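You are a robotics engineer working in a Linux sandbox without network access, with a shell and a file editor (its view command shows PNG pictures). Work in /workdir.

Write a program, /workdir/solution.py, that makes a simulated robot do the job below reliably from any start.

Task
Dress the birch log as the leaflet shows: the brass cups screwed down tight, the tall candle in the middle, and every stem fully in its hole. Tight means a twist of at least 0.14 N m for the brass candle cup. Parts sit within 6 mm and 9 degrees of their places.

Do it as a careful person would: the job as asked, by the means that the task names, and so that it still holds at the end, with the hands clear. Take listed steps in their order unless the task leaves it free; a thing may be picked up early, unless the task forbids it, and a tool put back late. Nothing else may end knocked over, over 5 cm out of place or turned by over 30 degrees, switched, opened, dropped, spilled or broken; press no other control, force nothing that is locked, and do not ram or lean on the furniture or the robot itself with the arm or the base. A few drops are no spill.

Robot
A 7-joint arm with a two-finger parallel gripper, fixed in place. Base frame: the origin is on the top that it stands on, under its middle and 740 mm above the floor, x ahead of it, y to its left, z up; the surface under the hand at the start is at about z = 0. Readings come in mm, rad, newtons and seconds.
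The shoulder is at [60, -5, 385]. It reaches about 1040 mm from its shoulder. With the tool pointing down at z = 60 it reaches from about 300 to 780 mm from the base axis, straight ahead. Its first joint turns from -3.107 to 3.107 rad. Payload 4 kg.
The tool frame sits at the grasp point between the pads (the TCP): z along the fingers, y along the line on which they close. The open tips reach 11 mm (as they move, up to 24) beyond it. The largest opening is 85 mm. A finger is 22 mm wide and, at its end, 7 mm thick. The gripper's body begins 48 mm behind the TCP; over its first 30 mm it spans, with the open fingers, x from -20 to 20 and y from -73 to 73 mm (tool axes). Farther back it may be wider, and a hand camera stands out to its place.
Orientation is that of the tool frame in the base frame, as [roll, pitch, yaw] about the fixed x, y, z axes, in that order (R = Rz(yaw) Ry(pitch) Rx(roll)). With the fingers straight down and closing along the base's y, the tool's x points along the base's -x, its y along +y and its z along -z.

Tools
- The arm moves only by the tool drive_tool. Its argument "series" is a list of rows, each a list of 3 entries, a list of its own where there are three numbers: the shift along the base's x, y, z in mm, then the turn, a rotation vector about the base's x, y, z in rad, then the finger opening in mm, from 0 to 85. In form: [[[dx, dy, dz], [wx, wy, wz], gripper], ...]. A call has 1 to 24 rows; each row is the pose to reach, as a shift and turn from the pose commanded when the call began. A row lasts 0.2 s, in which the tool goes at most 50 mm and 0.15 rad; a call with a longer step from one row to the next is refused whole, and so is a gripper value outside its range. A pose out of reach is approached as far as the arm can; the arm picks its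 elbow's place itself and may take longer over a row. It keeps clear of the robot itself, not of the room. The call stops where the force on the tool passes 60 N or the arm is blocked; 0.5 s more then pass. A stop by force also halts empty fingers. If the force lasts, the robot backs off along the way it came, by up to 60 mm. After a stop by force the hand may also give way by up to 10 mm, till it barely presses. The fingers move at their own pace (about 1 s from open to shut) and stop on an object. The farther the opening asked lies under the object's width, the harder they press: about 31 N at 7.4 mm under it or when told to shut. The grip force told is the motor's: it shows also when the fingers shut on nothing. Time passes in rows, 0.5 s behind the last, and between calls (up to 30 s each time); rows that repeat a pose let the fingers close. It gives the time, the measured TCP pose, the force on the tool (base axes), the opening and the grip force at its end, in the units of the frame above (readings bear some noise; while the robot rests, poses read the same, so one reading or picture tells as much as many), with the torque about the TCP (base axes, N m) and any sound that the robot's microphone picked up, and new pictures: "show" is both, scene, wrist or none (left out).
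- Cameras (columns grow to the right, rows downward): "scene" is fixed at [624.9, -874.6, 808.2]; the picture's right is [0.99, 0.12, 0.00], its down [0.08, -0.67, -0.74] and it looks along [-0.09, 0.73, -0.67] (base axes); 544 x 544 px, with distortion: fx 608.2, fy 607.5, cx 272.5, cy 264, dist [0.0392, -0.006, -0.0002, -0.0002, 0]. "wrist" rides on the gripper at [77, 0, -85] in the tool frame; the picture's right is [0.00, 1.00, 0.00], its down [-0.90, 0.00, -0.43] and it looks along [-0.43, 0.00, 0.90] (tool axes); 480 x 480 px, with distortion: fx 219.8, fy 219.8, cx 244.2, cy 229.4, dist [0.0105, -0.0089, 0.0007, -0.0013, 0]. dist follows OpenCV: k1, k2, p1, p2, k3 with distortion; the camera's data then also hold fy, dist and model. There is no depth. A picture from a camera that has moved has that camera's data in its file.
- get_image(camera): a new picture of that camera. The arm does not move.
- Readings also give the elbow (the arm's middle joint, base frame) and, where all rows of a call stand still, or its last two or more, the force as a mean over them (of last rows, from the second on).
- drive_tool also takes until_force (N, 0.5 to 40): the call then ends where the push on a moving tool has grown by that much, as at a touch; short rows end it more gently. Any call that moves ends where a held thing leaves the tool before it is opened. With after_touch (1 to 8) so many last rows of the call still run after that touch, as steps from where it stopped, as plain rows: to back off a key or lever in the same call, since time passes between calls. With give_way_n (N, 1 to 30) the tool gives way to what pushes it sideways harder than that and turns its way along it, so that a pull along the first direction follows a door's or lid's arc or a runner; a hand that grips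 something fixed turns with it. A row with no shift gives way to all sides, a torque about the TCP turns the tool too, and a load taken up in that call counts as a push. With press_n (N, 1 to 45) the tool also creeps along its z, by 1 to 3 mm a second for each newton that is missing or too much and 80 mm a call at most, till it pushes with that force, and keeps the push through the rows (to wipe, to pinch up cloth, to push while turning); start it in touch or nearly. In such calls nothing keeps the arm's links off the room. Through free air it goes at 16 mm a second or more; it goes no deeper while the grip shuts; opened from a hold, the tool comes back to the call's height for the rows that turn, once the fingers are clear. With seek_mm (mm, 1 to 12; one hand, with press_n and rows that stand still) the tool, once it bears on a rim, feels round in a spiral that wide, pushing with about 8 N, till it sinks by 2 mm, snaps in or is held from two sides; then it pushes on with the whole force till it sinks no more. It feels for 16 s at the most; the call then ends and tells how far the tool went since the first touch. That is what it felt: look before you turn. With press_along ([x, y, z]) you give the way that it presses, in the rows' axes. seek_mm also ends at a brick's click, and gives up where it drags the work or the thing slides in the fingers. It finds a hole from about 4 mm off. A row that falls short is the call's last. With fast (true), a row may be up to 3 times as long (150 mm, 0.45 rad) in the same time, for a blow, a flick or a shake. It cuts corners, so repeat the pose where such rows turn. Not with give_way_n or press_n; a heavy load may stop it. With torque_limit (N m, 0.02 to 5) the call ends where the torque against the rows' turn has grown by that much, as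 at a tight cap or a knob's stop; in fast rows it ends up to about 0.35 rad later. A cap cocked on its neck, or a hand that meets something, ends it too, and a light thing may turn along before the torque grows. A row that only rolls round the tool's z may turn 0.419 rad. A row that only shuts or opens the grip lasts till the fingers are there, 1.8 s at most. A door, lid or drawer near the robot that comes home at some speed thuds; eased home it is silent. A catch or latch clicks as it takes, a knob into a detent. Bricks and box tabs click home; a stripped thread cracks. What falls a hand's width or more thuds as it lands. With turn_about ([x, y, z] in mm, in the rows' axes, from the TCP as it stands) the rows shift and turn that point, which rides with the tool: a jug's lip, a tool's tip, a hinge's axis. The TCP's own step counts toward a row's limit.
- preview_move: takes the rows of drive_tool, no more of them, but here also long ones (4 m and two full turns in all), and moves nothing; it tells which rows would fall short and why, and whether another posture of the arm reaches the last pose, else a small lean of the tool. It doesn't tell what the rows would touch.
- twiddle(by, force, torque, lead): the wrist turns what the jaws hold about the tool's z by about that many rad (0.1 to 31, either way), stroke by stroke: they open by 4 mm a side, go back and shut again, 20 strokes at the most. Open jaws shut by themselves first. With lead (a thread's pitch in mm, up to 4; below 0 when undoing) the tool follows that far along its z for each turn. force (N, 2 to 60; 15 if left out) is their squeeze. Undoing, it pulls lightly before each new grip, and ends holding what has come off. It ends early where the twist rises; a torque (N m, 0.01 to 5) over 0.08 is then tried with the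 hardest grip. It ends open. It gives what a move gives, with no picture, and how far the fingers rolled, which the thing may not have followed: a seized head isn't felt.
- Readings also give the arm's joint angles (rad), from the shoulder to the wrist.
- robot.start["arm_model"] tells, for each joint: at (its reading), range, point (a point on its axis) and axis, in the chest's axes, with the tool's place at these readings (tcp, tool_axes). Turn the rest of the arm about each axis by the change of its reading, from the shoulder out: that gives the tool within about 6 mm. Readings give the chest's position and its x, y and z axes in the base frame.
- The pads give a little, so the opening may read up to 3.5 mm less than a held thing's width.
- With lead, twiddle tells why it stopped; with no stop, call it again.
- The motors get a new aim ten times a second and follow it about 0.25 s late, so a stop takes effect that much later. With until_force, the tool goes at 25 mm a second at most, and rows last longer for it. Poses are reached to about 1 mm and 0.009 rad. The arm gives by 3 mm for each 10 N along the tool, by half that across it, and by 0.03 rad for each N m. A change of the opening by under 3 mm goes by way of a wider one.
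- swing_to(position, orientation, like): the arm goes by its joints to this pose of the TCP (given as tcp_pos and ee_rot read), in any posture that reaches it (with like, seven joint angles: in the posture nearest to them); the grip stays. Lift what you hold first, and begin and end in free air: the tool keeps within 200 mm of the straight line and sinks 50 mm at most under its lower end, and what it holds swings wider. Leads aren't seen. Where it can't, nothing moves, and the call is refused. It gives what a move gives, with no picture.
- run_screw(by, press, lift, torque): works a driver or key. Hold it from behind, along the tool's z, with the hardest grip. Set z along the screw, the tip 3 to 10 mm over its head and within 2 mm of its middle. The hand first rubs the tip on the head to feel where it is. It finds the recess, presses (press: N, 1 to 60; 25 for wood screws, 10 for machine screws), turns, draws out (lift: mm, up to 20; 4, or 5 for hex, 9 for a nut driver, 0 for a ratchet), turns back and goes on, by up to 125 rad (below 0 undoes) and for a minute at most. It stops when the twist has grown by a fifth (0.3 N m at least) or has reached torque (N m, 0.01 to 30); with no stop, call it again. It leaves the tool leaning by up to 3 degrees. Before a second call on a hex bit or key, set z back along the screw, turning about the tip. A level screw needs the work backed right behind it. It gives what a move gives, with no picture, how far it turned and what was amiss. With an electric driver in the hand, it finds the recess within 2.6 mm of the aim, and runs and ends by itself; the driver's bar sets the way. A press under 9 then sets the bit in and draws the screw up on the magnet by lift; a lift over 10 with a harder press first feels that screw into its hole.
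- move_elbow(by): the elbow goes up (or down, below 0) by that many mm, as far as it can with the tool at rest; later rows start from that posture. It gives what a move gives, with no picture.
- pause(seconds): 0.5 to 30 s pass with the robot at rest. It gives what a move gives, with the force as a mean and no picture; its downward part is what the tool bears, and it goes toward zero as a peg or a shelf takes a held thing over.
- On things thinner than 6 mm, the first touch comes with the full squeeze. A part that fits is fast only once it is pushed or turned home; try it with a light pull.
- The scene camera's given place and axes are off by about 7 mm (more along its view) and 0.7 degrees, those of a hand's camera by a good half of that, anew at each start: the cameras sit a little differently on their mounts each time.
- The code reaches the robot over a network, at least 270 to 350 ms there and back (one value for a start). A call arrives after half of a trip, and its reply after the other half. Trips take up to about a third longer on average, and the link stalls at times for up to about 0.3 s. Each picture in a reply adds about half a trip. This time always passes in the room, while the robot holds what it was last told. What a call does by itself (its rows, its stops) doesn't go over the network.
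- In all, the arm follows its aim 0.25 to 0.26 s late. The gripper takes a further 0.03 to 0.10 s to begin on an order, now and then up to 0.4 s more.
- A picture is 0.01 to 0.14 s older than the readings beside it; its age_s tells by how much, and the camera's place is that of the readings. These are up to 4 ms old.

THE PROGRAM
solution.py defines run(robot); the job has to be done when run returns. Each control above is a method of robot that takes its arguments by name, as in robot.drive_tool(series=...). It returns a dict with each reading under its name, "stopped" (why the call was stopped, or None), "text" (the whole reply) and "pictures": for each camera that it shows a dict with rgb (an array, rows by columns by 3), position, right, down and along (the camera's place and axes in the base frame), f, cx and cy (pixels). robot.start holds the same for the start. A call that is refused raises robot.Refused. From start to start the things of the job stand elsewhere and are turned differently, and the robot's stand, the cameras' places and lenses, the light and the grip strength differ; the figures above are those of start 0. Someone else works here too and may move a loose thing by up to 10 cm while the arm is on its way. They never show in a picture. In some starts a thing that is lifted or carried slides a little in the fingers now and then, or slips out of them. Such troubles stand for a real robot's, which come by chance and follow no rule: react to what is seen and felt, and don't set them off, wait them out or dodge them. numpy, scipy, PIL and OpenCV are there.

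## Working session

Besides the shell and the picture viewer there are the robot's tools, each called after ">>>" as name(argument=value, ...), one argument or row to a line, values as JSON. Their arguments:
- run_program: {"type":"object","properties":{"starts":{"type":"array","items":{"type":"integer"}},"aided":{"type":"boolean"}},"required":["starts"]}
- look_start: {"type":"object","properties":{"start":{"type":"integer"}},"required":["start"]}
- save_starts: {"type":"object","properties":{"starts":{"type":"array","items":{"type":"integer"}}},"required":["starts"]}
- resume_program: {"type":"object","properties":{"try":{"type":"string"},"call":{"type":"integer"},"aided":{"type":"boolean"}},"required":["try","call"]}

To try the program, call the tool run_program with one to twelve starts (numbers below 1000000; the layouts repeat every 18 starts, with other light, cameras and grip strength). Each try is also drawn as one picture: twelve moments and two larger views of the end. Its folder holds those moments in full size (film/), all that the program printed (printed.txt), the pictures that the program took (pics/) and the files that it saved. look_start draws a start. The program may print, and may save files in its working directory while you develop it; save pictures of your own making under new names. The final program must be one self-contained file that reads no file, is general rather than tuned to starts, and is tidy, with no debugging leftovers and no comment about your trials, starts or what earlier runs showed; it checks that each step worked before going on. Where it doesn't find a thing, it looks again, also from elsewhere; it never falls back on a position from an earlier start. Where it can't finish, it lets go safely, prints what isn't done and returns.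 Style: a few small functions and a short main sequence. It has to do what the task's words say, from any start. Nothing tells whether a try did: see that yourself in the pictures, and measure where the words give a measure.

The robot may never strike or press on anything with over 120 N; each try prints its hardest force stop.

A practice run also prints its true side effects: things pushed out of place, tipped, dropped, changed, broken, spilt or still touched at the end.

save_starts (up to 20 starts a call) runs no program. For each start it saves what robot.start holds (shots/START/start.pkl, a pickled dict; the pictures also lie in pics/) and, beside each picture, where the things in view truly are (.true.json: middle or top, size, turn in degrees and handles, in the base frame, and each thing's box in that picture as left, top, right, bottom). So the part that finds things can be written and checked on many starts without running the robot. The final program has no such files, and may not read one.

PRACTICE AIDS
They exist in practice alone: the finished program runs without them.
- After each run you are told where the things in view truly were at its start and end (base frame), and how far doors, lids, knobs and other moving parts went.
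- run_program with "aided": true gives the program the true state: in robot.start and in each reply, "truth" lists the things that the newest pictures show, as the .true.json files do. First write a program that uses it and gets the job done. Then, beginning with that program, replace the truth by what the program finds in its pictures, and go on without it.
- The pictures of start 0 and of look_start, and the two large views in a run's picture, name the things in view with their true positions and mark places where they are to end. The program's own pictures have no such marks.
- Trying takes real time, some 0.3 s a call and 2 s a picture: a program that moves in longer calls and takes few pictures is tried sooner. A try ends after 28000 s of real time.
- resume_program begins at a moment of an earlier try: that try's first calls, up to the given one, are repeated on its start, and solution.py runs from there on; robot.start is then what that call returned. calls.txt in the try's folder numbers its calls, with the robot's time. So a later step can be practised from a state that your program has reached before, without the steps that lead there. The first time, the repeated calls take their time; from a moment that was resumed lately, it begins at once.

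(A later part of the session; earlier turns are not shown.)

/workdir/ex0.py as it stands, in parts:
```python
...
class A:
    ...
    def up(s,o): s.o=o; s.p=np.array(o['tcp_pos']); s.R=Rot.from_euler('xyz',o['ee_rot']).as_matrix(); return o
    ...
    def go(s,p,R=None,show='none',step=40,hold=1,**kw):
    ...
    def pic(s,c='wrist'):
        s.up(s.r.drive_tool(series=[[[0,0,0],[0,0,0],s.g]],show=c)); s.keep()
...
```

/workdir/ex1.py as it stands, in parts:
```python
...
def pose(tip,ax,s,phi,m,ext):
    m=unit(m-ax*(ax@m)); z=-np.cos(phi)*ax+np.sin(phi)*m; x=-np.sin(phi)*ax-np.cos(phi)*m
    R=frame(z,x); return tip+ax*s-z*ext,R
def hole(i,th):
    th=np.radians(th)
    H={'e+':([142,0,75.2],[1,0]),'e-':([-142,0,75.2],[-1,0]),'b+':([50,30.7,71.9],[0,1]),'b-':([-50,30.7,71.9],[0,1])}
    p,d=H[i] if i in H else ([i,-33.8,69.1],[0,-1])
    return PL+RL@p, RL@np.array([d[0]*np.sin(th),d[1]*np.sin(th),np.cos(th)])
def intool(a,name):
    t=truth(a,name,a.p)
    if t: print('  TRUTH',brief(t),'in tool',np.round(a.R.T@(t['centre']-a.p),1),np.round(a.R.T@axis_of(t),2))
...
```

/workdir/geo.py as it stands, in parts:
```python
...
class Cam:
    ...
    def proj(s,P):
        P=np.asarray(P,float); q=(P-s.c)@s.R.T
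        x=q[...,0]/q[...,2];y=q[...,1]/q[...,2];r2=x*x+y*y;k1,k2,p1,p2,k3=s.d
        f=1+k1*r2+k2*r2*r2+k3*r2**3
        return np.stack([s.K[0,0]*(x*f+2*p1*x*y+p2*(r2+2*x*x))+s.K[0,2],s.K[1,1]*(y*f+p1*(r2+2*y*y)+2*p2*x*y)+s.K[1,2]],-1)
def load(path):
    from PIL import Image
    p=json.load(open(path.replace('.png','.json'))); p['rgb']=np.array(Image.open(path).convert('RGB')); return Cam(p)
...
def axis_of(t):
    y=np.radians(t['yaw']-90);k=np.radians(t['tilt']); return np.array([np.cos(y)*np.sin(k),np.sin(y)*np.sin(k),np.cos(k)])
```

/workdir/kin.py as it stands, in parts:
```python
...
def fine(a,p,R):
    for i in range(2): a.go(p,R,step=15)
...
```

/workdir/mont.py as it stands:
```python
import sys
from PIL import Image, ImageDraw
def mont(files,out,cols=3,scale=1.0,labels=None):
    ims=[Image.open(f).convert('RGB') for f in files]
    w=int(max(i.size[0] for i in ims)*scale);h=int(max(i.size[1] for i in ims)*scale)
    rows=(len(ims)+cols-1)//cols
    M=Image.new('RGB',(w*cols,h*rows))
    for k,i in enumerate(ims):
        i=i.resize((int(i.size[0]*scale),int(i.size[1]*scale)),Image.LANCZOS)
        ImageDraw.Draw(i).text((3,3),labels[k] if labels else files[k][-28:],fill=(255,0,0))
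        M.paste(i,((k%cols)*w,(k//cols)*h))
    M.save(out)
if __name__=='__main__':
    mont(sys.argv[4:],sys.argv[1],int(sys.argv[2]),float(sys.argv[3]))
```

View /workdir/v/a.png

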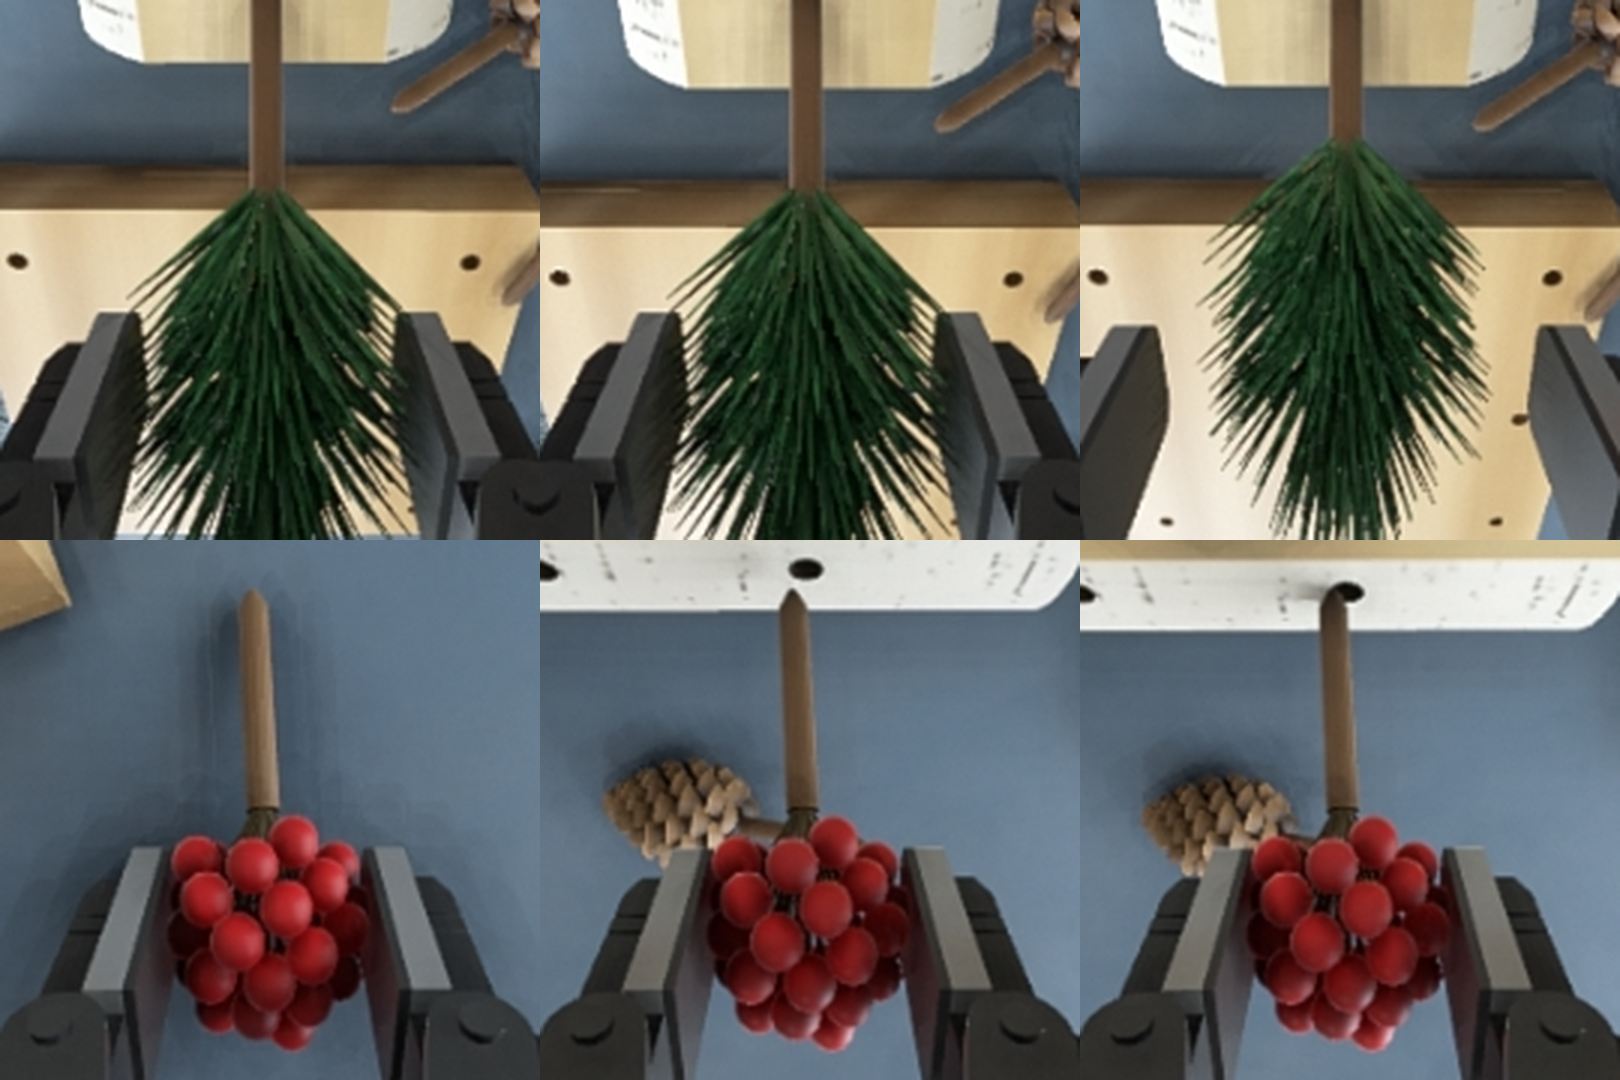

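```bash
cd /workdir; rm v/a.png; p(){ ls runs/007_start$1/pics/*wrist.png | sed -n "$2"; }; python3 mont.py v/a.png 4 0.85 $(p 1 3p) $(p 2 3p) $(p 3 '2p;11p') $(p 4 '4p;10p') $(p 5 3p) $(p 6 5p) $(p 7 '3p;8p') $(p 8 '3p;5p')
```

```text
(no output)
```

View /workdir/v/a.png

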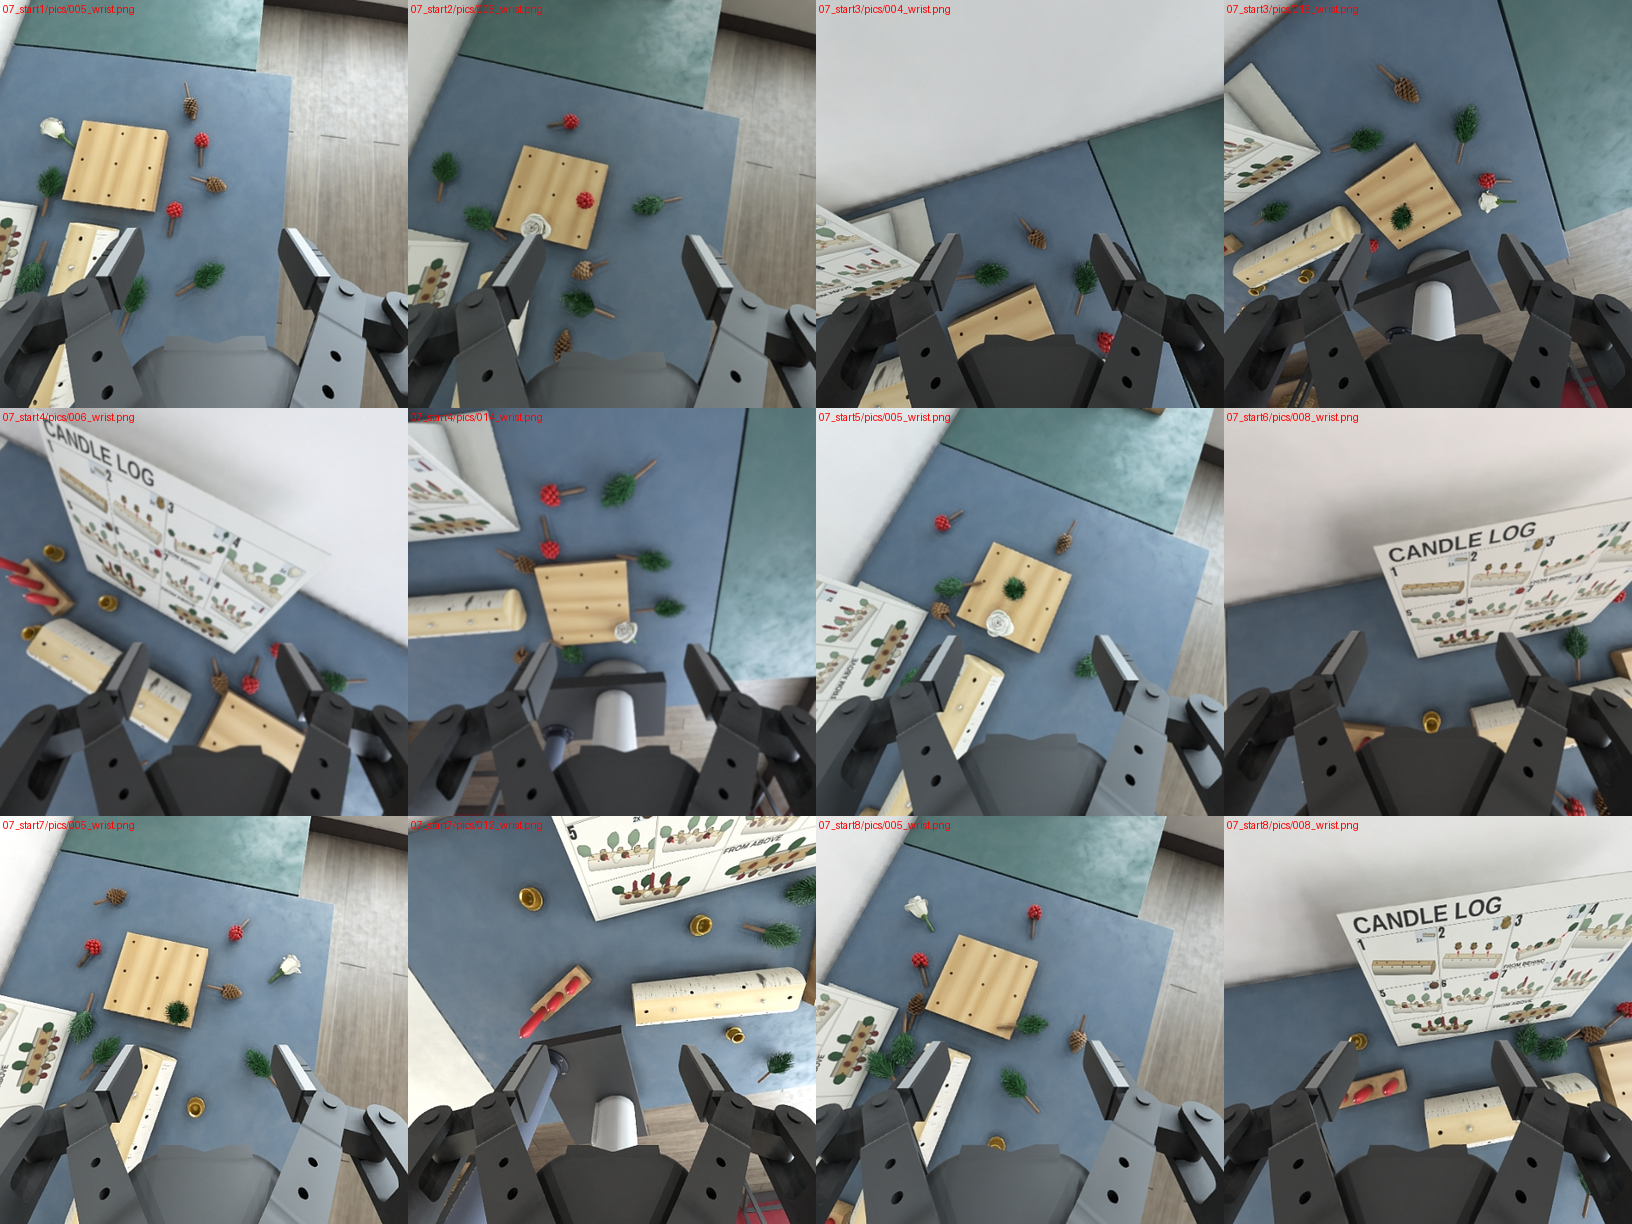

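```bash
cd /workdir; cat > cs.py <<'E'
from geo import *
import glob,collections
S=collections.defaultdict(list)
def truth(s):
    T={}
    for c in('scene','wrist'):
        for t in json.load(open(f'shots/{s}/pics/000_{c}.true.json'))['things']: T[(t['name'],tuple(t['centre']))]=t
    return list(T.values())
for s in range(9):
  for f in sorted(glob.glob(f'runs/007_start{s}/pics/*wrist.png')):
    c=load(f); im=c.rgb.astype(float)
    def add(k,P,r=1):
        if (P-c.c)@c.R[2]<150: return
        u,v=np.round(c.proj(P)).astype(int)
        if 20<u<460 and 20<v<250: S[k]+=list(im[v-r:v+r+1,u-r:u+r+1].reshape(-1,3))
    for t in truth(s):
        C=np.array(t['centre'],float); n=t['name']
        if n=='birch log':
            R=Rot.from_euler('z',t['yaw'],degrees=True).as_matrix()
            for x in(-115,-40,40,115): add('logtop',C+R@[x,0,32]); add('bark',C+R@[x,-39,20],0) if (c.c-C)@R[:,1]<-100 else 0
        elif n=='sprig holder': add('holder',C+[30,20,16],4)
        elif 'candle' in n: add(n[-6:],C,2 if 'cup' in n else 1)
        elif n=='white rose': 
            if t['tilt']<5: add(n,C+[0,0,25],3)
        else: add(n,C+axis_of(t)*{'pine cone':15,'pine sprig':22,'berry sprig':23}[n],2)
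    b=im[:250].reshape(-1,3)[::97]; S['table']+=list(b[(b[:,2]>b[:,0]*1.15)&(b[:,2]>b[:,1]*1.08)])
for k,v in S.items():
    v=np.array(v)+6; u=np.log(v[:,0]/v[:,1]); w=np.log(v[:,2]/v[:,1]); L=v.max(1)-6
    q=[10,25,50,75,90]; print(f'{k:12s}',len(v),'r',np.round(np.percentile(u,q),2),'b',np.round(np.percentile(w,q),2),'L',np.round(np.percentile(L,q)))
c=load('runs/006_start0/pics/069_wrist.png')
for f,pts in[('runs/006_start0/pics/069_wrist.png',[(239,176),(240,200),(243,200),(237,200),(205,270)]),('runs/006_start0/pics/047_wrist.png',[(243,160),(243,200),(200,200),(200,213),(200,230)]),('runs/004_start0/pics/037_wrist.png',[(225,225),(229,222),(222,226),(241,196),(260,170),(262,190)]),('runs/004_start0/pics/019_wrist.png',[(300,205),(60,45),(60,110),(100,85)])]:
    c=load(f); print([(c.rgb[v,u].tolist(),np.round(np.log((c.rgb[v,u,[0,2]]+6.)/(c.rgb[v,u,1]+6.)),2).tolist()) for u,v in pts])
E
python3 cs.py
```

```text
logtop       1098 r [0.04 0.06 0.07 0.08 0.09] b [-0.25 -0.23 -0.21 -0.18 -0.16] L [197. 208. 218. 235. 253.]
candle       621 r [1.05 1.14 1.21 1.28 1.32] b [-0.03  0.02  0.07  0.1   0.13] L [114. 122. 144. 176. 200.]
pine cone    1500 r [0.15 0.2  0.25 0.29 0.35] b [-0.51 -0.38 -0.31 -0.25 -0.17] L [ 54.  73.  90. 114. 141.]
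berry sprig  1250 r [0.91 1.09 1.24 1.38 1.59] b [-0.02  0.01  0.04  0.06  0.08] L [108. 129. 153. 175. 196.]
pine sprig   2800 r [-0.74 -0.65 -0.57 -0.49 -0.42] b [-0.6  -0.53 -0.44 -0.37 -0.31] L [41. 49. 60. 71. 83.]
table        46708 r [-0.2  -0.19 -0.17 -0.16 -0.14] b [0.1  0.11 0.13 0.14 0.15] L [ 93. 107. 123. 144. 164.]
le cup       1775 r [0.17 0.21 0.25 0.31 0.38] b [-1.67 -1.3  -0.97 -0.76 -0.61] L [ 64.  77.  94. 125. 149.]
bark         35 r [-0.01 -0.    0.    0.01  0.03] b [-0.05 -0.04 -0.03 -0.02 -0.01] L [213. 219. 231. 245. 251.]
holder       162 r [0.11 0.11 0.12 0.13 0.16] b [-0.36 -0.33 -0.31 -0.29 -0.28] L [175. 181. 186. 195. 197.]
white rose   196 r [-0.02 -0.02 -0.01  0.    0.01] b [-0.12 -0.1  -0.07 -0.05 -0.04] L [118. 135. 158. 178. 197.]
[([82, 66, 48], [0.2, -0.29]), ([94, 72, 52], [0.25, -0.3]), ([115, 96, 79], [0.17, -0.18]), ([87, 66, 47], [0.26, -0.31]), ([54, 51, 49], [0.05, -0.04])]
[([88, 65, 46], [0.28, -0.31]), ([90, 68, 47], [0.26, -0.33]), ([53, 61, 68], [-0.13, 0.1]), ([92, 71, 46], [0.24, -0.39]), ([232, 213, 176], [0.08, -0.19])]
[([87, 119, 67], [-0.3, -0.54]), ([100, 134, 87], [-0.28, -0.41]), ([76, 103, 56], [-0.28, -0.56]), ([69, 96, 42], [-0.31, -0.75]), ([224, 228, 217], [-0.02, -0.05]), ([206, 209, 193], [-0.01, -0.08])]
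[([179, 176, 161], [0.02, -0.09]), ([157, 128, 91], [0.2, -0.32]), ([163, 130, 91], [0.22, -0.34]), ([155, 129, 89], [0.18, -0.35])]
```

```bash
cd /workdir
sed -n 20,36p runs/006_start0/calls.txt | tr '\n' ';'
cat ex0.py kin.py ex1.py > solution.py; cat >> solution.py <<'E'
def run(robot):
    import sys; sys.stdout=open('log.txt','w')
    a=A(robot); a.g=0; a.say=lambda *k:None; R=a.R.copy(); p0=a.p.copy()
    P,ax=hole('e+',40); side=np.cross(Z,ax); side/=np.linalg.norm(side); up=np.cross(ax,side); F=np.array([-ax,side,up])
    pm,R=pose(P,ax,80,np.radians(50),-Z,12); cmd=np.zeros(3)
    def step(d,**kw):
        a.up(robot.drive_tool(series=[[list(F.T@d),[0,0,0],0]]*3,**kw)); f=np.array(a.o.get('mean force',a.o['force']))
        print('pos',np.round(F@(a.p-pm),1),'F',np.round(F@f,1),'T',np.round(F@a.o['wrist_torque'],2),a.o['stopped'],flush=True); return F@f
    for off in([0,0],[1.5,0],[0,1.5],[0,-1.5]):
        print('off',off); fine(a,pm+ax*3+side*off[0]+up*off[1],R); n=0
        for k in range(20):
            f=step(np.array([1.5,0,0])); n+=1
            if abs(f[0])>12: break
        a.pic(); intool(a,'pine sprig')
        a.go(a.p+ax*(1.5*n),step=5)
    sys.stdout.flush()
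E
```

```text
20 141.5 s drive_tool;21 142.5 s drive_tool;22 144.3 s drive_tool;23 159.1 s swing_to;24 161.6 s drive_tool;25 163.2 s drive_tool;26 165.2 s drive_tool;27 166.4 s drive_tool;28 167.5 s drive_tool;29 169.5 s drive_tool;30 171.1 s drive_tool;31 173.5 s drive_tool;32 178.3 s swing_to;33 180.2 s drive_tool;34 181.8 s drive_tool;35 183.0 s drive_tool;36 184.1 s drive_tool;
```

```bash
cd /workdir; ls; echo ------; cat solution.py
```

```text
ba.py
cs.py
ex0.py
ex1.py
geo.py
kin.py
mont.py
pics
runs
shots
solution.py
start0
tt.py
v
x0.npy
------
import numpy as np, pickle
from scipy.spatial.transform import Rotation as Rot
CAMP=np.array([77,0,-85.]); CAMR=np.array([[0,1,0],[-.9029,0,-.43],[-.43,0,.9029]])
def unit(v): v=np.array(v,float); return v/np.linalg.norm(v)
def frame(z,x):
    z=unit(z); x=unit(np.array(x,float)-z*(z@np.array(x,float))); return np.array([x,np.cross(z,x),z]).T
class A:
    def __init__(s,r): s.r=r; s.up(r.start); s.g=85 if r.start['finger_gap']>80 else 0; s.log=[]
    def up(s,o): s.o=o; s.p=np.array(o['tcp_pos']); s.R=Rot.from_euler('xyz',o['ee_rot']).as_matrix(); return o
    def say(s,tag=''):
        o=s.o; print(tag,'t',o['t'],'p',o['tcp_pos'],'F',o['force'],'T',o['wrist_torque'],'gap',o['finger_gap'],o['gripper_force'],'q',np.round(o['joint angles'],2).tolist(),o['stopped'])
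    def keep(s):
        s.log.append(s.o); pickle.dump(s.log,open('log.pkl','wb'))
    def go(s,p,R=None,show='none',step=40,hold=1,**kw):
        R=s.R if R is None else R
        d=np.array(p)-s.p; w=Rot.from_matrix(R@s.R.T).as_rotvec()
        n=int(max(np.linalg.norm(d)/step,np.linalg.norm(w)/.13))+1
        if n+hold>24:
            s.go(s.p+d/2,Rot.from_rotvec(w/2).as_matrix()@s.R,step=step,**kw)
            return s.o if s.o['stopped'] else s.go(p,R,show,step,hold,**kw)
        o=s.up(s.r.drive_tool(series=[[list(d*k/n),list(w*k/n),s.g] for k in list(range(1,n+1))+[n]*hold],show=show,**kw))
        s.say('go err %.1f'%np.linalg.norm(s.p-p))
        if show!='none': s.keep()
        return o
    def grip(s,g,show='none'):
        s.g=g; s.up(s.r.drive_tool(series=[[[0,0,0],[0,0,0],g]]*2,show=show)); s.say('grip')
        if show!='none': s.keep()
    def swing(s,p,R,like=None):
        kw={} if like is None else {'like':list(like)}
        try: s.up(s.r.swing_to(position=[float(v) for v in p],orientation=Rot.from_matrix(R).as_euler('xyz').tolist(),**kw)); s.say('swing err %.1f'%np.linalg.norm(s.p-p)); return True
        except s.r.Refused as e: print('refused',e); return False
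    def pic(s,c='wrist'):
        s.up(s.r.drive_tool(series=[[[0,0,0],[0,0,0],s.g]],show=c)); s.keep()
    def look(s,t,along,down,dist,swing=False):
        a=unit(along);d=unit(np.array(down,float)-a*(a@np.array(down,float)))
        R=np.array([np.cross(d,a),d,a]).T@CAMR; p=np.array(t)-a*dist-R@CAMP
        if swing:
            if s.swing(p,R): s.pic()
        else: s.go(p,R,'wrist')
def rz(a): return Rot.from_rotvec(np.multiply.outer(a,[0,0,1.]).reshape(-1,3)).as_matrix().reshape(np.shape(a)+(3,3))
def ry(a): return Rot.from_rotvec(np.multiply.outer(a,[0,1.,0]).reshape(-1,3)).as_matrix().reshape(np.shape(a)+(3,3))
SH=np.array([60,0,384.8]);L1,L2,L3=420.8,314.4,309.5
LIM=np.array([3.054,2.199,3.054,2.53,3.054,2.042,3.054])
def ik(p,R):
    W=p-L3*R[:,2]-SH; d=np.linalg.norm(W); u=W/d
    if d>L1+L2-3: return None,-9
    q4=np.arccos((d*d-L1*L1-L2*L2)/(2*L1*L2)); al=np.arccos((L1*L1+d*d-L2*L2)/(2*L1*d))
    v=unit(np.array([0,0,1])-u*u[2]); w=np.cross(u,v); best=(None,-9)
    for sg in np.radians(np.arange(-70,71,10)):
        E=L1*(np.cos(al)*u+np.sin(al)*(np.cos(sg)*v+np.sin(sg)*w))
        for s2 in(1,-1):
            q1=np.arctan2(s2*E[1],s2*E[0]);q2=s2*np.arccos(E[2]/L1);R2=rz(q1)@ry(q2);f=R2.T@(W-E);q3=-np.arctan2(f[1],f[0])
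            M=(R2@rz(-q3)@ry(q4)).T@R@rz(np.pi)
            for s6 in(1,-1):
                q=np.array([q1,q2,q3,q4,-np.arctan2(s6*M[1,2],s6*M[0,2]),s6*np.arccos(M[2,2]),-np.arctan2(s6*M[2,1],-s6*M[2,0])])
                sc=min((LIM-abs(q)).min(),abs(q[5]),.45)-.15*abs(sg)-.03*abs(q[4])-.03*abs(q[2])
                if sc>best[1]: best=(q,sc)
    return best
Z=np.array([0,0,1.])
RL=rz(np.radians(-44.6));PL=np.array([411.2,22.9,0])
def truth(a,name,near):
    T=[t for t in a.o['truth'] if t['name']==name]
    return min(T,key=lambda t:np.linalg.norm(np.array(t['centre'])-near)) if T else None
def axis_of(t):
    y=np.radians(t['yaw']-90);k=np.radians(t['tilt']); return np.array([np.cos(y)*np.sin(k),np.sin(y)*np.sin(k),np.cos(k)])
def hop(a,p,R,h=330):
    if a.p[2]<h-5: a.go([a.p[0],a.p[1],h])
    top=np.array([p[0],p[1],max(h,p[2])]); q,sc=ik(top,R); print('ik',np.round(q,2),round(sc,2)); a.swing(top,R,q); a.go(p,R)
def fine(a,p,R):
    for i in range(2): a.go(p,R,step=15)
def brief(t): return t and (t['name'],t['centre'],t['yaw'],t['tilt'])
import time
def pose(tip,ax,s,phi,m,ext):
    m=unit(m-ax*(ax@m)); z=-np.cos(phi)*ax+np.sin(phi)*m; x=-np.sin(phi)*ax-np.cos(phi)*m
    R=frame(z,x); return tip+ax*s-z*ext,R
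def hole(i,th):
    th=np.radians(th)
    H={'e+':([142,0,75.2],[1,0]),'e-':([-142,0,75.2],[-1,0]),'b+':([50,30.7,71.9],[0,1]),'b-':([-50,30.7,71.9],[0,1])}
    p,d=H[i] if i in H else ([i,-33.8,69.1],[0,-1])
    return PL+RL@p, RL@np.array([d[0]*np.sin(th),d[1]*np.sin(th),np.cos(th)])
def intool(a,name):
    t=truth(a,name,a.p)
    if t: print('  TRUTH',brief(t),'in tool',np.round(a.R.T@(t['centre']-a.p),1),np.round(a.R.T@axis_of(t),2))
def pick(a,name,near,s,phi,g,ax=None,ext=12):
    t=truth(a,name,near) or [t for t in T0 if t['name']==name][0]
    ax=axis_of(t) if ax is None else ax; tip=t['centre']-ax*t['size'][2]/2
    p,R=pose(tip,ax,s,np.radians(phi),-Z,ext); hop(a,p-R[:,2]*70,R); a.grip(g); fine(a,p,R); a.pic(); intool(a,name)
    a.grip(0,'wrist'); intool(a,name); a.go(a.p+Z*60,show='wrist'); intool(a,name)
    return R.T@(tip-p),R.T@ax
def insert(a,name,h,th,s,phi,psi,g,ext=12):
    P,ax=hole(h,th); m=Rot.from_rotvec(ax*np.radians(psi)).apply(-Z)
    p,R=pose(P,ax,s,np.radians(phi),m,ext); hop(a,p+ax*40,R); fine(a,p+ax*6,R); a.pic('both'); intool(a,name)
    a.go(a.p-ax*36,R,step=1.6,hold=0,until_force=5); print('depth',(p-a.p)@ax); a.pic('both'); intool(a,name)
    a.grip(g,'wrist'); intool(a,name); a.go(a.p-a.R[:,2]*60,show='wrist'); intool(a,name)
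def run(robot):
    import sys; sys.stdout=open('log.txt','w')
    a=A(robot); a.g=0; a.say=lambda *k:None; R=a.R.copy(); p0=a.p.copy()
    P,ax=hole('e+',40); side=np.cross(Z,ax); side/=np.linalg.norm(side); up=np.cross(ax,side); F=np.array([-ax,side,up])
    pm,R=pose(P,ax,80,np.radians(50),-Z,12); cmd=np.zeros(3)
    def step(d,**kw):
        a.up(robot.drive_tool(series=[[list(F.T@d),[0,0,0],0]]*3,**kw)); f=np.array(a.o.get('mean force',a.o['force']))
        print('pos',np.round(F@(a.p-pm),1),'F',np.round(F@f,1),'T',np.round(F@a.o['wrist_torque'],2),a.o['stopped'],flush=True); return F@f
    for off in([0,0],[1.5,0],[0,1.5],[0,-1.5]):
        print('off',off); fine(a,pm+ax*3+side*off[0]+up*off[1],R); n=0
        for k in range(20):
            f=step(np.array([1.5,0,0])); n+=1
            if abs(f[0])>12: break
        a.pic(); intool(a,'pine sprig')
        a.go(a.p+ax*(1.5*n),step=5)
    sys.stdout.flush()
```

>>> resume_program(
  try="006_start0",
  call=35,
  aided=true,
)

```text
start 0: the program ran to its end; ended at 321 s after 96 calls; force stops 0; side effects: log pine is still touched; picture: runs/008_start0/film.png
truly, at the start (base frame, mm): birch log middle [411.0, 23.0, 43.0], turned -45.0 degrees; short candle middle [311.0, 278.0, 53.0], turned -27.0 degrees; tall candle middle [262.0, 303.0, 73.0], turned -27.0 degrees; short candle middle [360.0, 252.0, 53.0], turned -27.0 degrees; pine cone middle [389.0, -121.0, 22.0], turned -133.0 degrees; berry sprig middle [617.0, -411.0, 13.0], turned -66.0 degrees; pine cone middle [588.0, -46.0, 22.0], turned 168.0 degrees; white rose middle [785.0, -402.0, 15.0], turned -65.0 degrees; pine sprig middle [523.0, -332.0, 24.0], turned 110.0 degrees; berry sprig middle [563.0, 38.0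, 13.0], turned -86.0 degrees; pine sprig middle [646.0, -48.0, 29.0], turned -167.0 degrees; pine sprig middle [265.0, -197.0, 24.0], turned -41.0 degrees; pine sprig middle [788.0, -148.0, 24.0], turned 61.0 degrees; brass candle cup middle [322.0, -73.0, 17.0], turned 141.0 degrees; brass candle cup middle [168.0, 257.0, 17.0], turned -88.0 degrees; brass candle cup middle [227.0, 377.0, 17.0], turned -111.0 degrees
truly, at the end (base frame, mm): birch log middle [411.0, 23.0, 43.0], turned -45.0 degrees; short candle middle [311.0, 278.0, 53.0], turned -27.0 degrees; tall candle middle [262.0, 303.0, 73.0], turned -27.0 degrees; short candle middle [360.0, 252.0, 53.0], turned -27.0 degrees; pine cone middle [387.0, -123.0, 22.0], turned -133.0 degrees; berry sprig middle [617.0, -411.0, 13.0], turned -66.0 degrees; pine cone middle [588.0, -46.0, 22.0], turned 168.0 degrees; white rose middle [785.0, -402.0, 15.0], turned -65.0 degrees; pine sprig middle [523.0, -332.0, 24.0], turned 110.0 degrees; berry sprig middle [563.0, 38.0, 13.0], turned -86.0 degrees; pine sprig middle [646.0, -48.0, 29.0], turned -167.0 degrees; pine sprig middle [542.0, -106.0, 123.0], turned 45.0 degrees; pine sprig middle [788.0, -148.0, 24.0], turned 61.0 degrees; brass candle cup middle [474.0, -39.0, 93.0], turned -69.0 degrees; brass candle cup middle [168.0, 257.0, 17.0], turned -88.0 degrees; brass candle cup middle [227.0, 377.0, 17.0], turned -111.0 degrees
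```

```bash
cd /workdir; cat runs/008_start0/log.txt; ls runs/008_start0/pics
```

```text
off [0, 0]
pos [-1.   0.2  0.7] F [-0.5 -0.1  0. ] T [0.03 0.04 0.01] None
pos [-1.   0.3  0.5] F [-1.8 -0.3  1.4] T [0.02 0.17 0.04] None
pos [-0.2  0.2  1.1] F [-2.9 -0.6  1.9] T [0.01 0.13 0.02] None
pos [3.  0.1 1.1] F [-1.5 -0.5  2. ] T [0.03 0.16 0.1 ] None
pos [ 3.6 -0.   1.2] F [-1.1 -1.1  2.3] T [0.02 0.18 0.04] None
pos [6.2 0.  1.3] F [-1.   0.3  2. ] T [ 0.02  0.18 -0.02] None
pos [7.2 0.  1.1] F [-0.8  0.1  2.2] T [-0.01  0.13  0.04] None
pos [ 8.4 -0.   1. ] F [-1.3 -0.2  3. ] T [0.02 0.18 0.  ] None
pos [10.3  0.1  1.1] F [-1.3  0.1  3. ] T [-0.01  0.13 -0.01] None
pos [11.7 -0.5  1.2] F [-0.1  1.3  1.1] T [ 0.01  0.06 -0.08] None
pos [13.2 -0.3  1.4] F [-1.2  0.7  2.4] T [-0.02  0.13 -0.07] None
pos [15.4  0.3  0.9] F [-0.7 -0.6  2.5] T [0.01 0.11 0.08] None
pos [15.9  0.2  0.9] F [-1.3 -1.2  2.4] T [0.03 0.17 0.01] None
pos [18.4  0.2  1.1] F [-0.6 -0.5  1.3] T [-0.02  0.06  0.01] None
pos [19.7 -0.6  1.4] F [0.2 1.  0.8] T [-0.03  0.07 -0.03] None
pos [20.6 -0.2  1.2] F [-0.7  0.4  2. ] T [-0.01  0.08 -0.06] None
pos [22.4 -0.8  1.7] F [0.3 0.6 0.1] T [ 0.01  0.01 -0.02] None
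pos [23.7 -0.2  1.5] F [-0.  -0.2 -0.2] T [ 0.01 -0.01 -0.01] None
pos [25.1 -0.2  1.9] F [ 0.1 -0.1 -0.2] T [0.01 0.01 0.02] None
pos [26.4 -0.2  1.2] F [-0.1  0.2  0.2] T [ 0.03 -0.   -0.04] None
  TRUTH ('pine sprig', [528.0, -93.0, 103.0], 45.0, 40) in tool [13.4 -0.3 23.9] [-0.77 -0.01 -0.64]
off [1.5, 0]
pos [-2.1  1.6 -0. ] F [ 0.4  0.4 -0.1] T [ 0.   -0.01 -0.01] None
pos [-1.1  1.1  1.4] F [ 0.2 -0.4  0.2] T [ 0.04  0.01 -0.01] None
pos [1.2 0.5 0.3] F [-0.3  0.1  1. ] T [-0.03  0.04  0.05] None
pos [2.4 1.1 0.5] F [-0.5 -0.2  0.6] T [-0.01  0.05  0.02] None
pos [4.3 0.8 1. ] F [ 0.2 -0.2 -0.2] T [-0.01  0.01  0.04] None
pos [6.1 0.5 1.4] F [-0.1 -0.3 -0.4] T [-0.01 -0.03  0.02] None
pos [7.4 0.6 1.1] F [-0.1 -0.1 -0.2] T [-0.01  0.    0.01] None
pos [8.7 0.3 1.6] F [-0.1 -0.5 -1.4] T [ 0.02 -0.11  0.07] None
pos [9.8 0.8 1.1] F [ 0.1  0.  -0.3] T [-0.04 -0.01  0.01] None
pos [11.5  0.5  1.5] F [-0.1 -0.2 -0.1] T [-0.03  0.03  0.01] None
pos [12.8  0.7  1.2] F [ 0.2 -0.4 -0.3] T [ 0.05 -0.01  0.05] None
pos [14.2  1.1  1.3] F [-0.6 -1.4 -0.3] T [-0.    0.01  0.08] None
pos [15.8  0.8  1.1] F [ 0.3 -0.3 -0.3] T [-0.04 -0.04  0.  ] None
pos [17.5  0.4  1.7] F [-0.  -0.1 -0.7] T [ 0.01 -0.04 -0.02] None
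pos [17.9  0.8  1.9] F [-0.3 -1.1 -1.4] T [ 0.03 -0.14  0.07] None
pos [20.3  0.5  1.5] F [ 0.1 -0.6 -1.1] T [ 0.02 -0.04  0.02] None
pos [21.9  0.3  1.5] F [ 0.1 -0.5 -1.1] T [-0.04 -0.08  0.02] None
pos [22.4  0.5  1.9] F [-0.9 -1.4 -1.6] T [-0.   -0.15  0.13] None
pos [24.4  0.9  1.3] F [-1.3 -1.8 -1.5] T [ 0.02 -0.12  0.14] None
pos [25.8  0.9  1.4] F [-1. -2. -1.] T [ 0.01 -0.07  0.16] None
  TRUTH ('pine sprig', [529.0, -92.0, 103.0], 45.0, 40) in tool [13.6  0.2 24.5] [-0.77 -0.01 -0.64]
off [0, 1.5]
pos [-1.3  0.2  1.4] F [ 0.2  0.1 -0.4] T [ 0.01 -0.01 -0.  ] None
pos [0.2 0.6 1.2] F [-0.  -0.1 -0.1] T [ 0.02  0.01 -0.01] None
pos [1.7 0.3 1.4] F [-0.4 -0.1 -0.2] T [0.   0.01 0.03] None
pos [2.6 0.2 1.3] F [-0.1 -0.3  0.8] T [-0.    0.01  0.03] None
pos [4.1 0.5 1.6] F [-0.4 -0.6  0.7] T [-0.01  0.07  0.04] None
pos [5.9 0.3 1.9] F [ 0.1 -0.4 -0. ] T [-0.01  0.04 -0.01] None
pos [7.1 0.5 1.9] F [-0.  -0.9 -0.1] T [ 0.03 -0.01  0.1 ] None
pos [9.1 0.3 2. ] F [ 0.1 -0.2 -0.6] T [-0.03 -0.04  0.03] None
pos [10.1  0.4  1.8] F [-0.2 -1.4 -0.2] T [ 0.03 -0.01  0.11] None
pos [11.8  0.4  2.2] F [-0.4 -0.8 -0.9] T [ 0.04 -0.08  0.05] None
pos [13.1  0.4  2. ] F [-0.1 -0.8 -0.4] T [ 0.01 -0.01  0.01] None
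pos [15.2  0.3  1.8] F [ 0.  -0.  -0.1] T [-0.01 -0.04 -0.03] None
pos [16.5  0.6  1.8] F [ 0.1 -0.9  0.1] T [-0.01 -0.06  0.07] None
pos [16.9  0.8  2.1] F [-0.4 -1.9 -1.3] T [ 0.04 -0.08  0.14] None
pos [19.   0.2  2. ] F [-0.5 -1.  -2.3] T [ 0.   -0.14  0.05] None
pos [21.2 -0.2  2.1] F [-0.  -1.  -1.8] T [-0.03 -0.1   0.08] None
pos [21.3  0.1  2.1] F [-0.8 -1.7 -1.8] T [-0.03 -0.2   0.11] None
pos [23.  -0.2  2.1] F [-0.7 -0.9 -1.9] T [ 0.   -0.17  0.04] None
pos [25.6 -0.1  1.9] F [ 0.1 -0.5 -1.8] T [ 0.02 -0.13  0.04] None
pos [26.7  0.5  1.8] F [-0.  -0.4 -0.8] T [ 0.   -0.11  0.06] None
  TRUTH ('pine sprig', [528.0, -92.0, 102.0], 45.0, 40) in tool [13.6 -0.4 25. ] [-0.77 -0.   -0.64]
off [0, -1.5]
pos [-1.8 -0.6 -0. ] F [-3.4  0.3  3.2] T [-0.01  0.23 -0.02] None
pos [-1.   0.2  0.2] F [-4.6 -1.   3. ] T [0.03 0.24 0.07] None
pos [-0.3  0.3  0.4] F [-5.3 -1.1  3.7] T [-0.01  0.3   0.11] None
pos [ 5.2 -0.   0.3] F [-2.6 -0.1  3.3] T [-0.03  0.25  0.03] None
pos [ 5.2 -0.   0. ] F [-1.2 -0.3  4.6] T [ 0.04  0.3  -0.  ] None
pos [6.6 0.  0.3] F [-2.  -0.6  3.9] T [0.04 0.31 0.02] None
pos [7.9 0.1 0.2] F [-1.9 -0.6  4. ] T [0.01 0.25 0.03] None
pos [9.3 0.1 0.4] F [-1.8 -0.5  3.7] T [0.04 0.27 0.04] None
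pos [11.1 -0.   0.5] F [-1.3 -0.3  3.7] T [-0.01  0.23  0.03] None
pos [12.  -0.   0.3] F [-1.6 -0.2  3.7] T [-0.01  0.28 -0.01] None
pos [13.6  0.   0.4] F [-1.3 -0.3  3. ] T [-0.01  0.18  0.  ] None
pos [15.5  0.2  0.4] F [-1.   0.1  2.8] T [0.01 0.16 0.02] None
pos [16.9 -0.1  0.5] F [-1.  -0.7  2.9] T [-0.01  0.18  0.04] None
pos [18.5 -0.   0.4] F [-1.5 -0.4  3.5] T [-0.01  0.2   0.04] None
pos [20.1 -0.   0.4] F [-1.6 -0.7  3.5] T [0.03 0.18 0.04] None
pos [21.7  0.2  0.3] F [-1.1 -0.3  3.1] T [0.   0.18 0.07] None
pos [24.8 -0.2  0.4] F [0.1 0.6 1.6] T [ 0.03  0.15 -0.03] None
pos [24.6 -0.2  0.5] F [-1.   0.2  2.7] T [-0.01  0.16  0.02] None
pos [26.2 -0.1  0.4] F [-0.6  0.1  2.1] T [-0.01  0.14 -0.01] None
pos [27.6  0.1  0.3] F [-1.2 -0.3  2.9] T [-0.03  0.13  0.04] None
  TRUTH ('pine sprig', [528.0, -92.0, 101.0], 45.0, 41) in tool [14.   0.1 24.3] [-0.78 -0.   -0.63]
074_wrist.json
074_wrist.png
100_wrist.json
100_wrist.png
127_wrist.json
127_wrist.png
153_wrist.json
153_wrist.png
```

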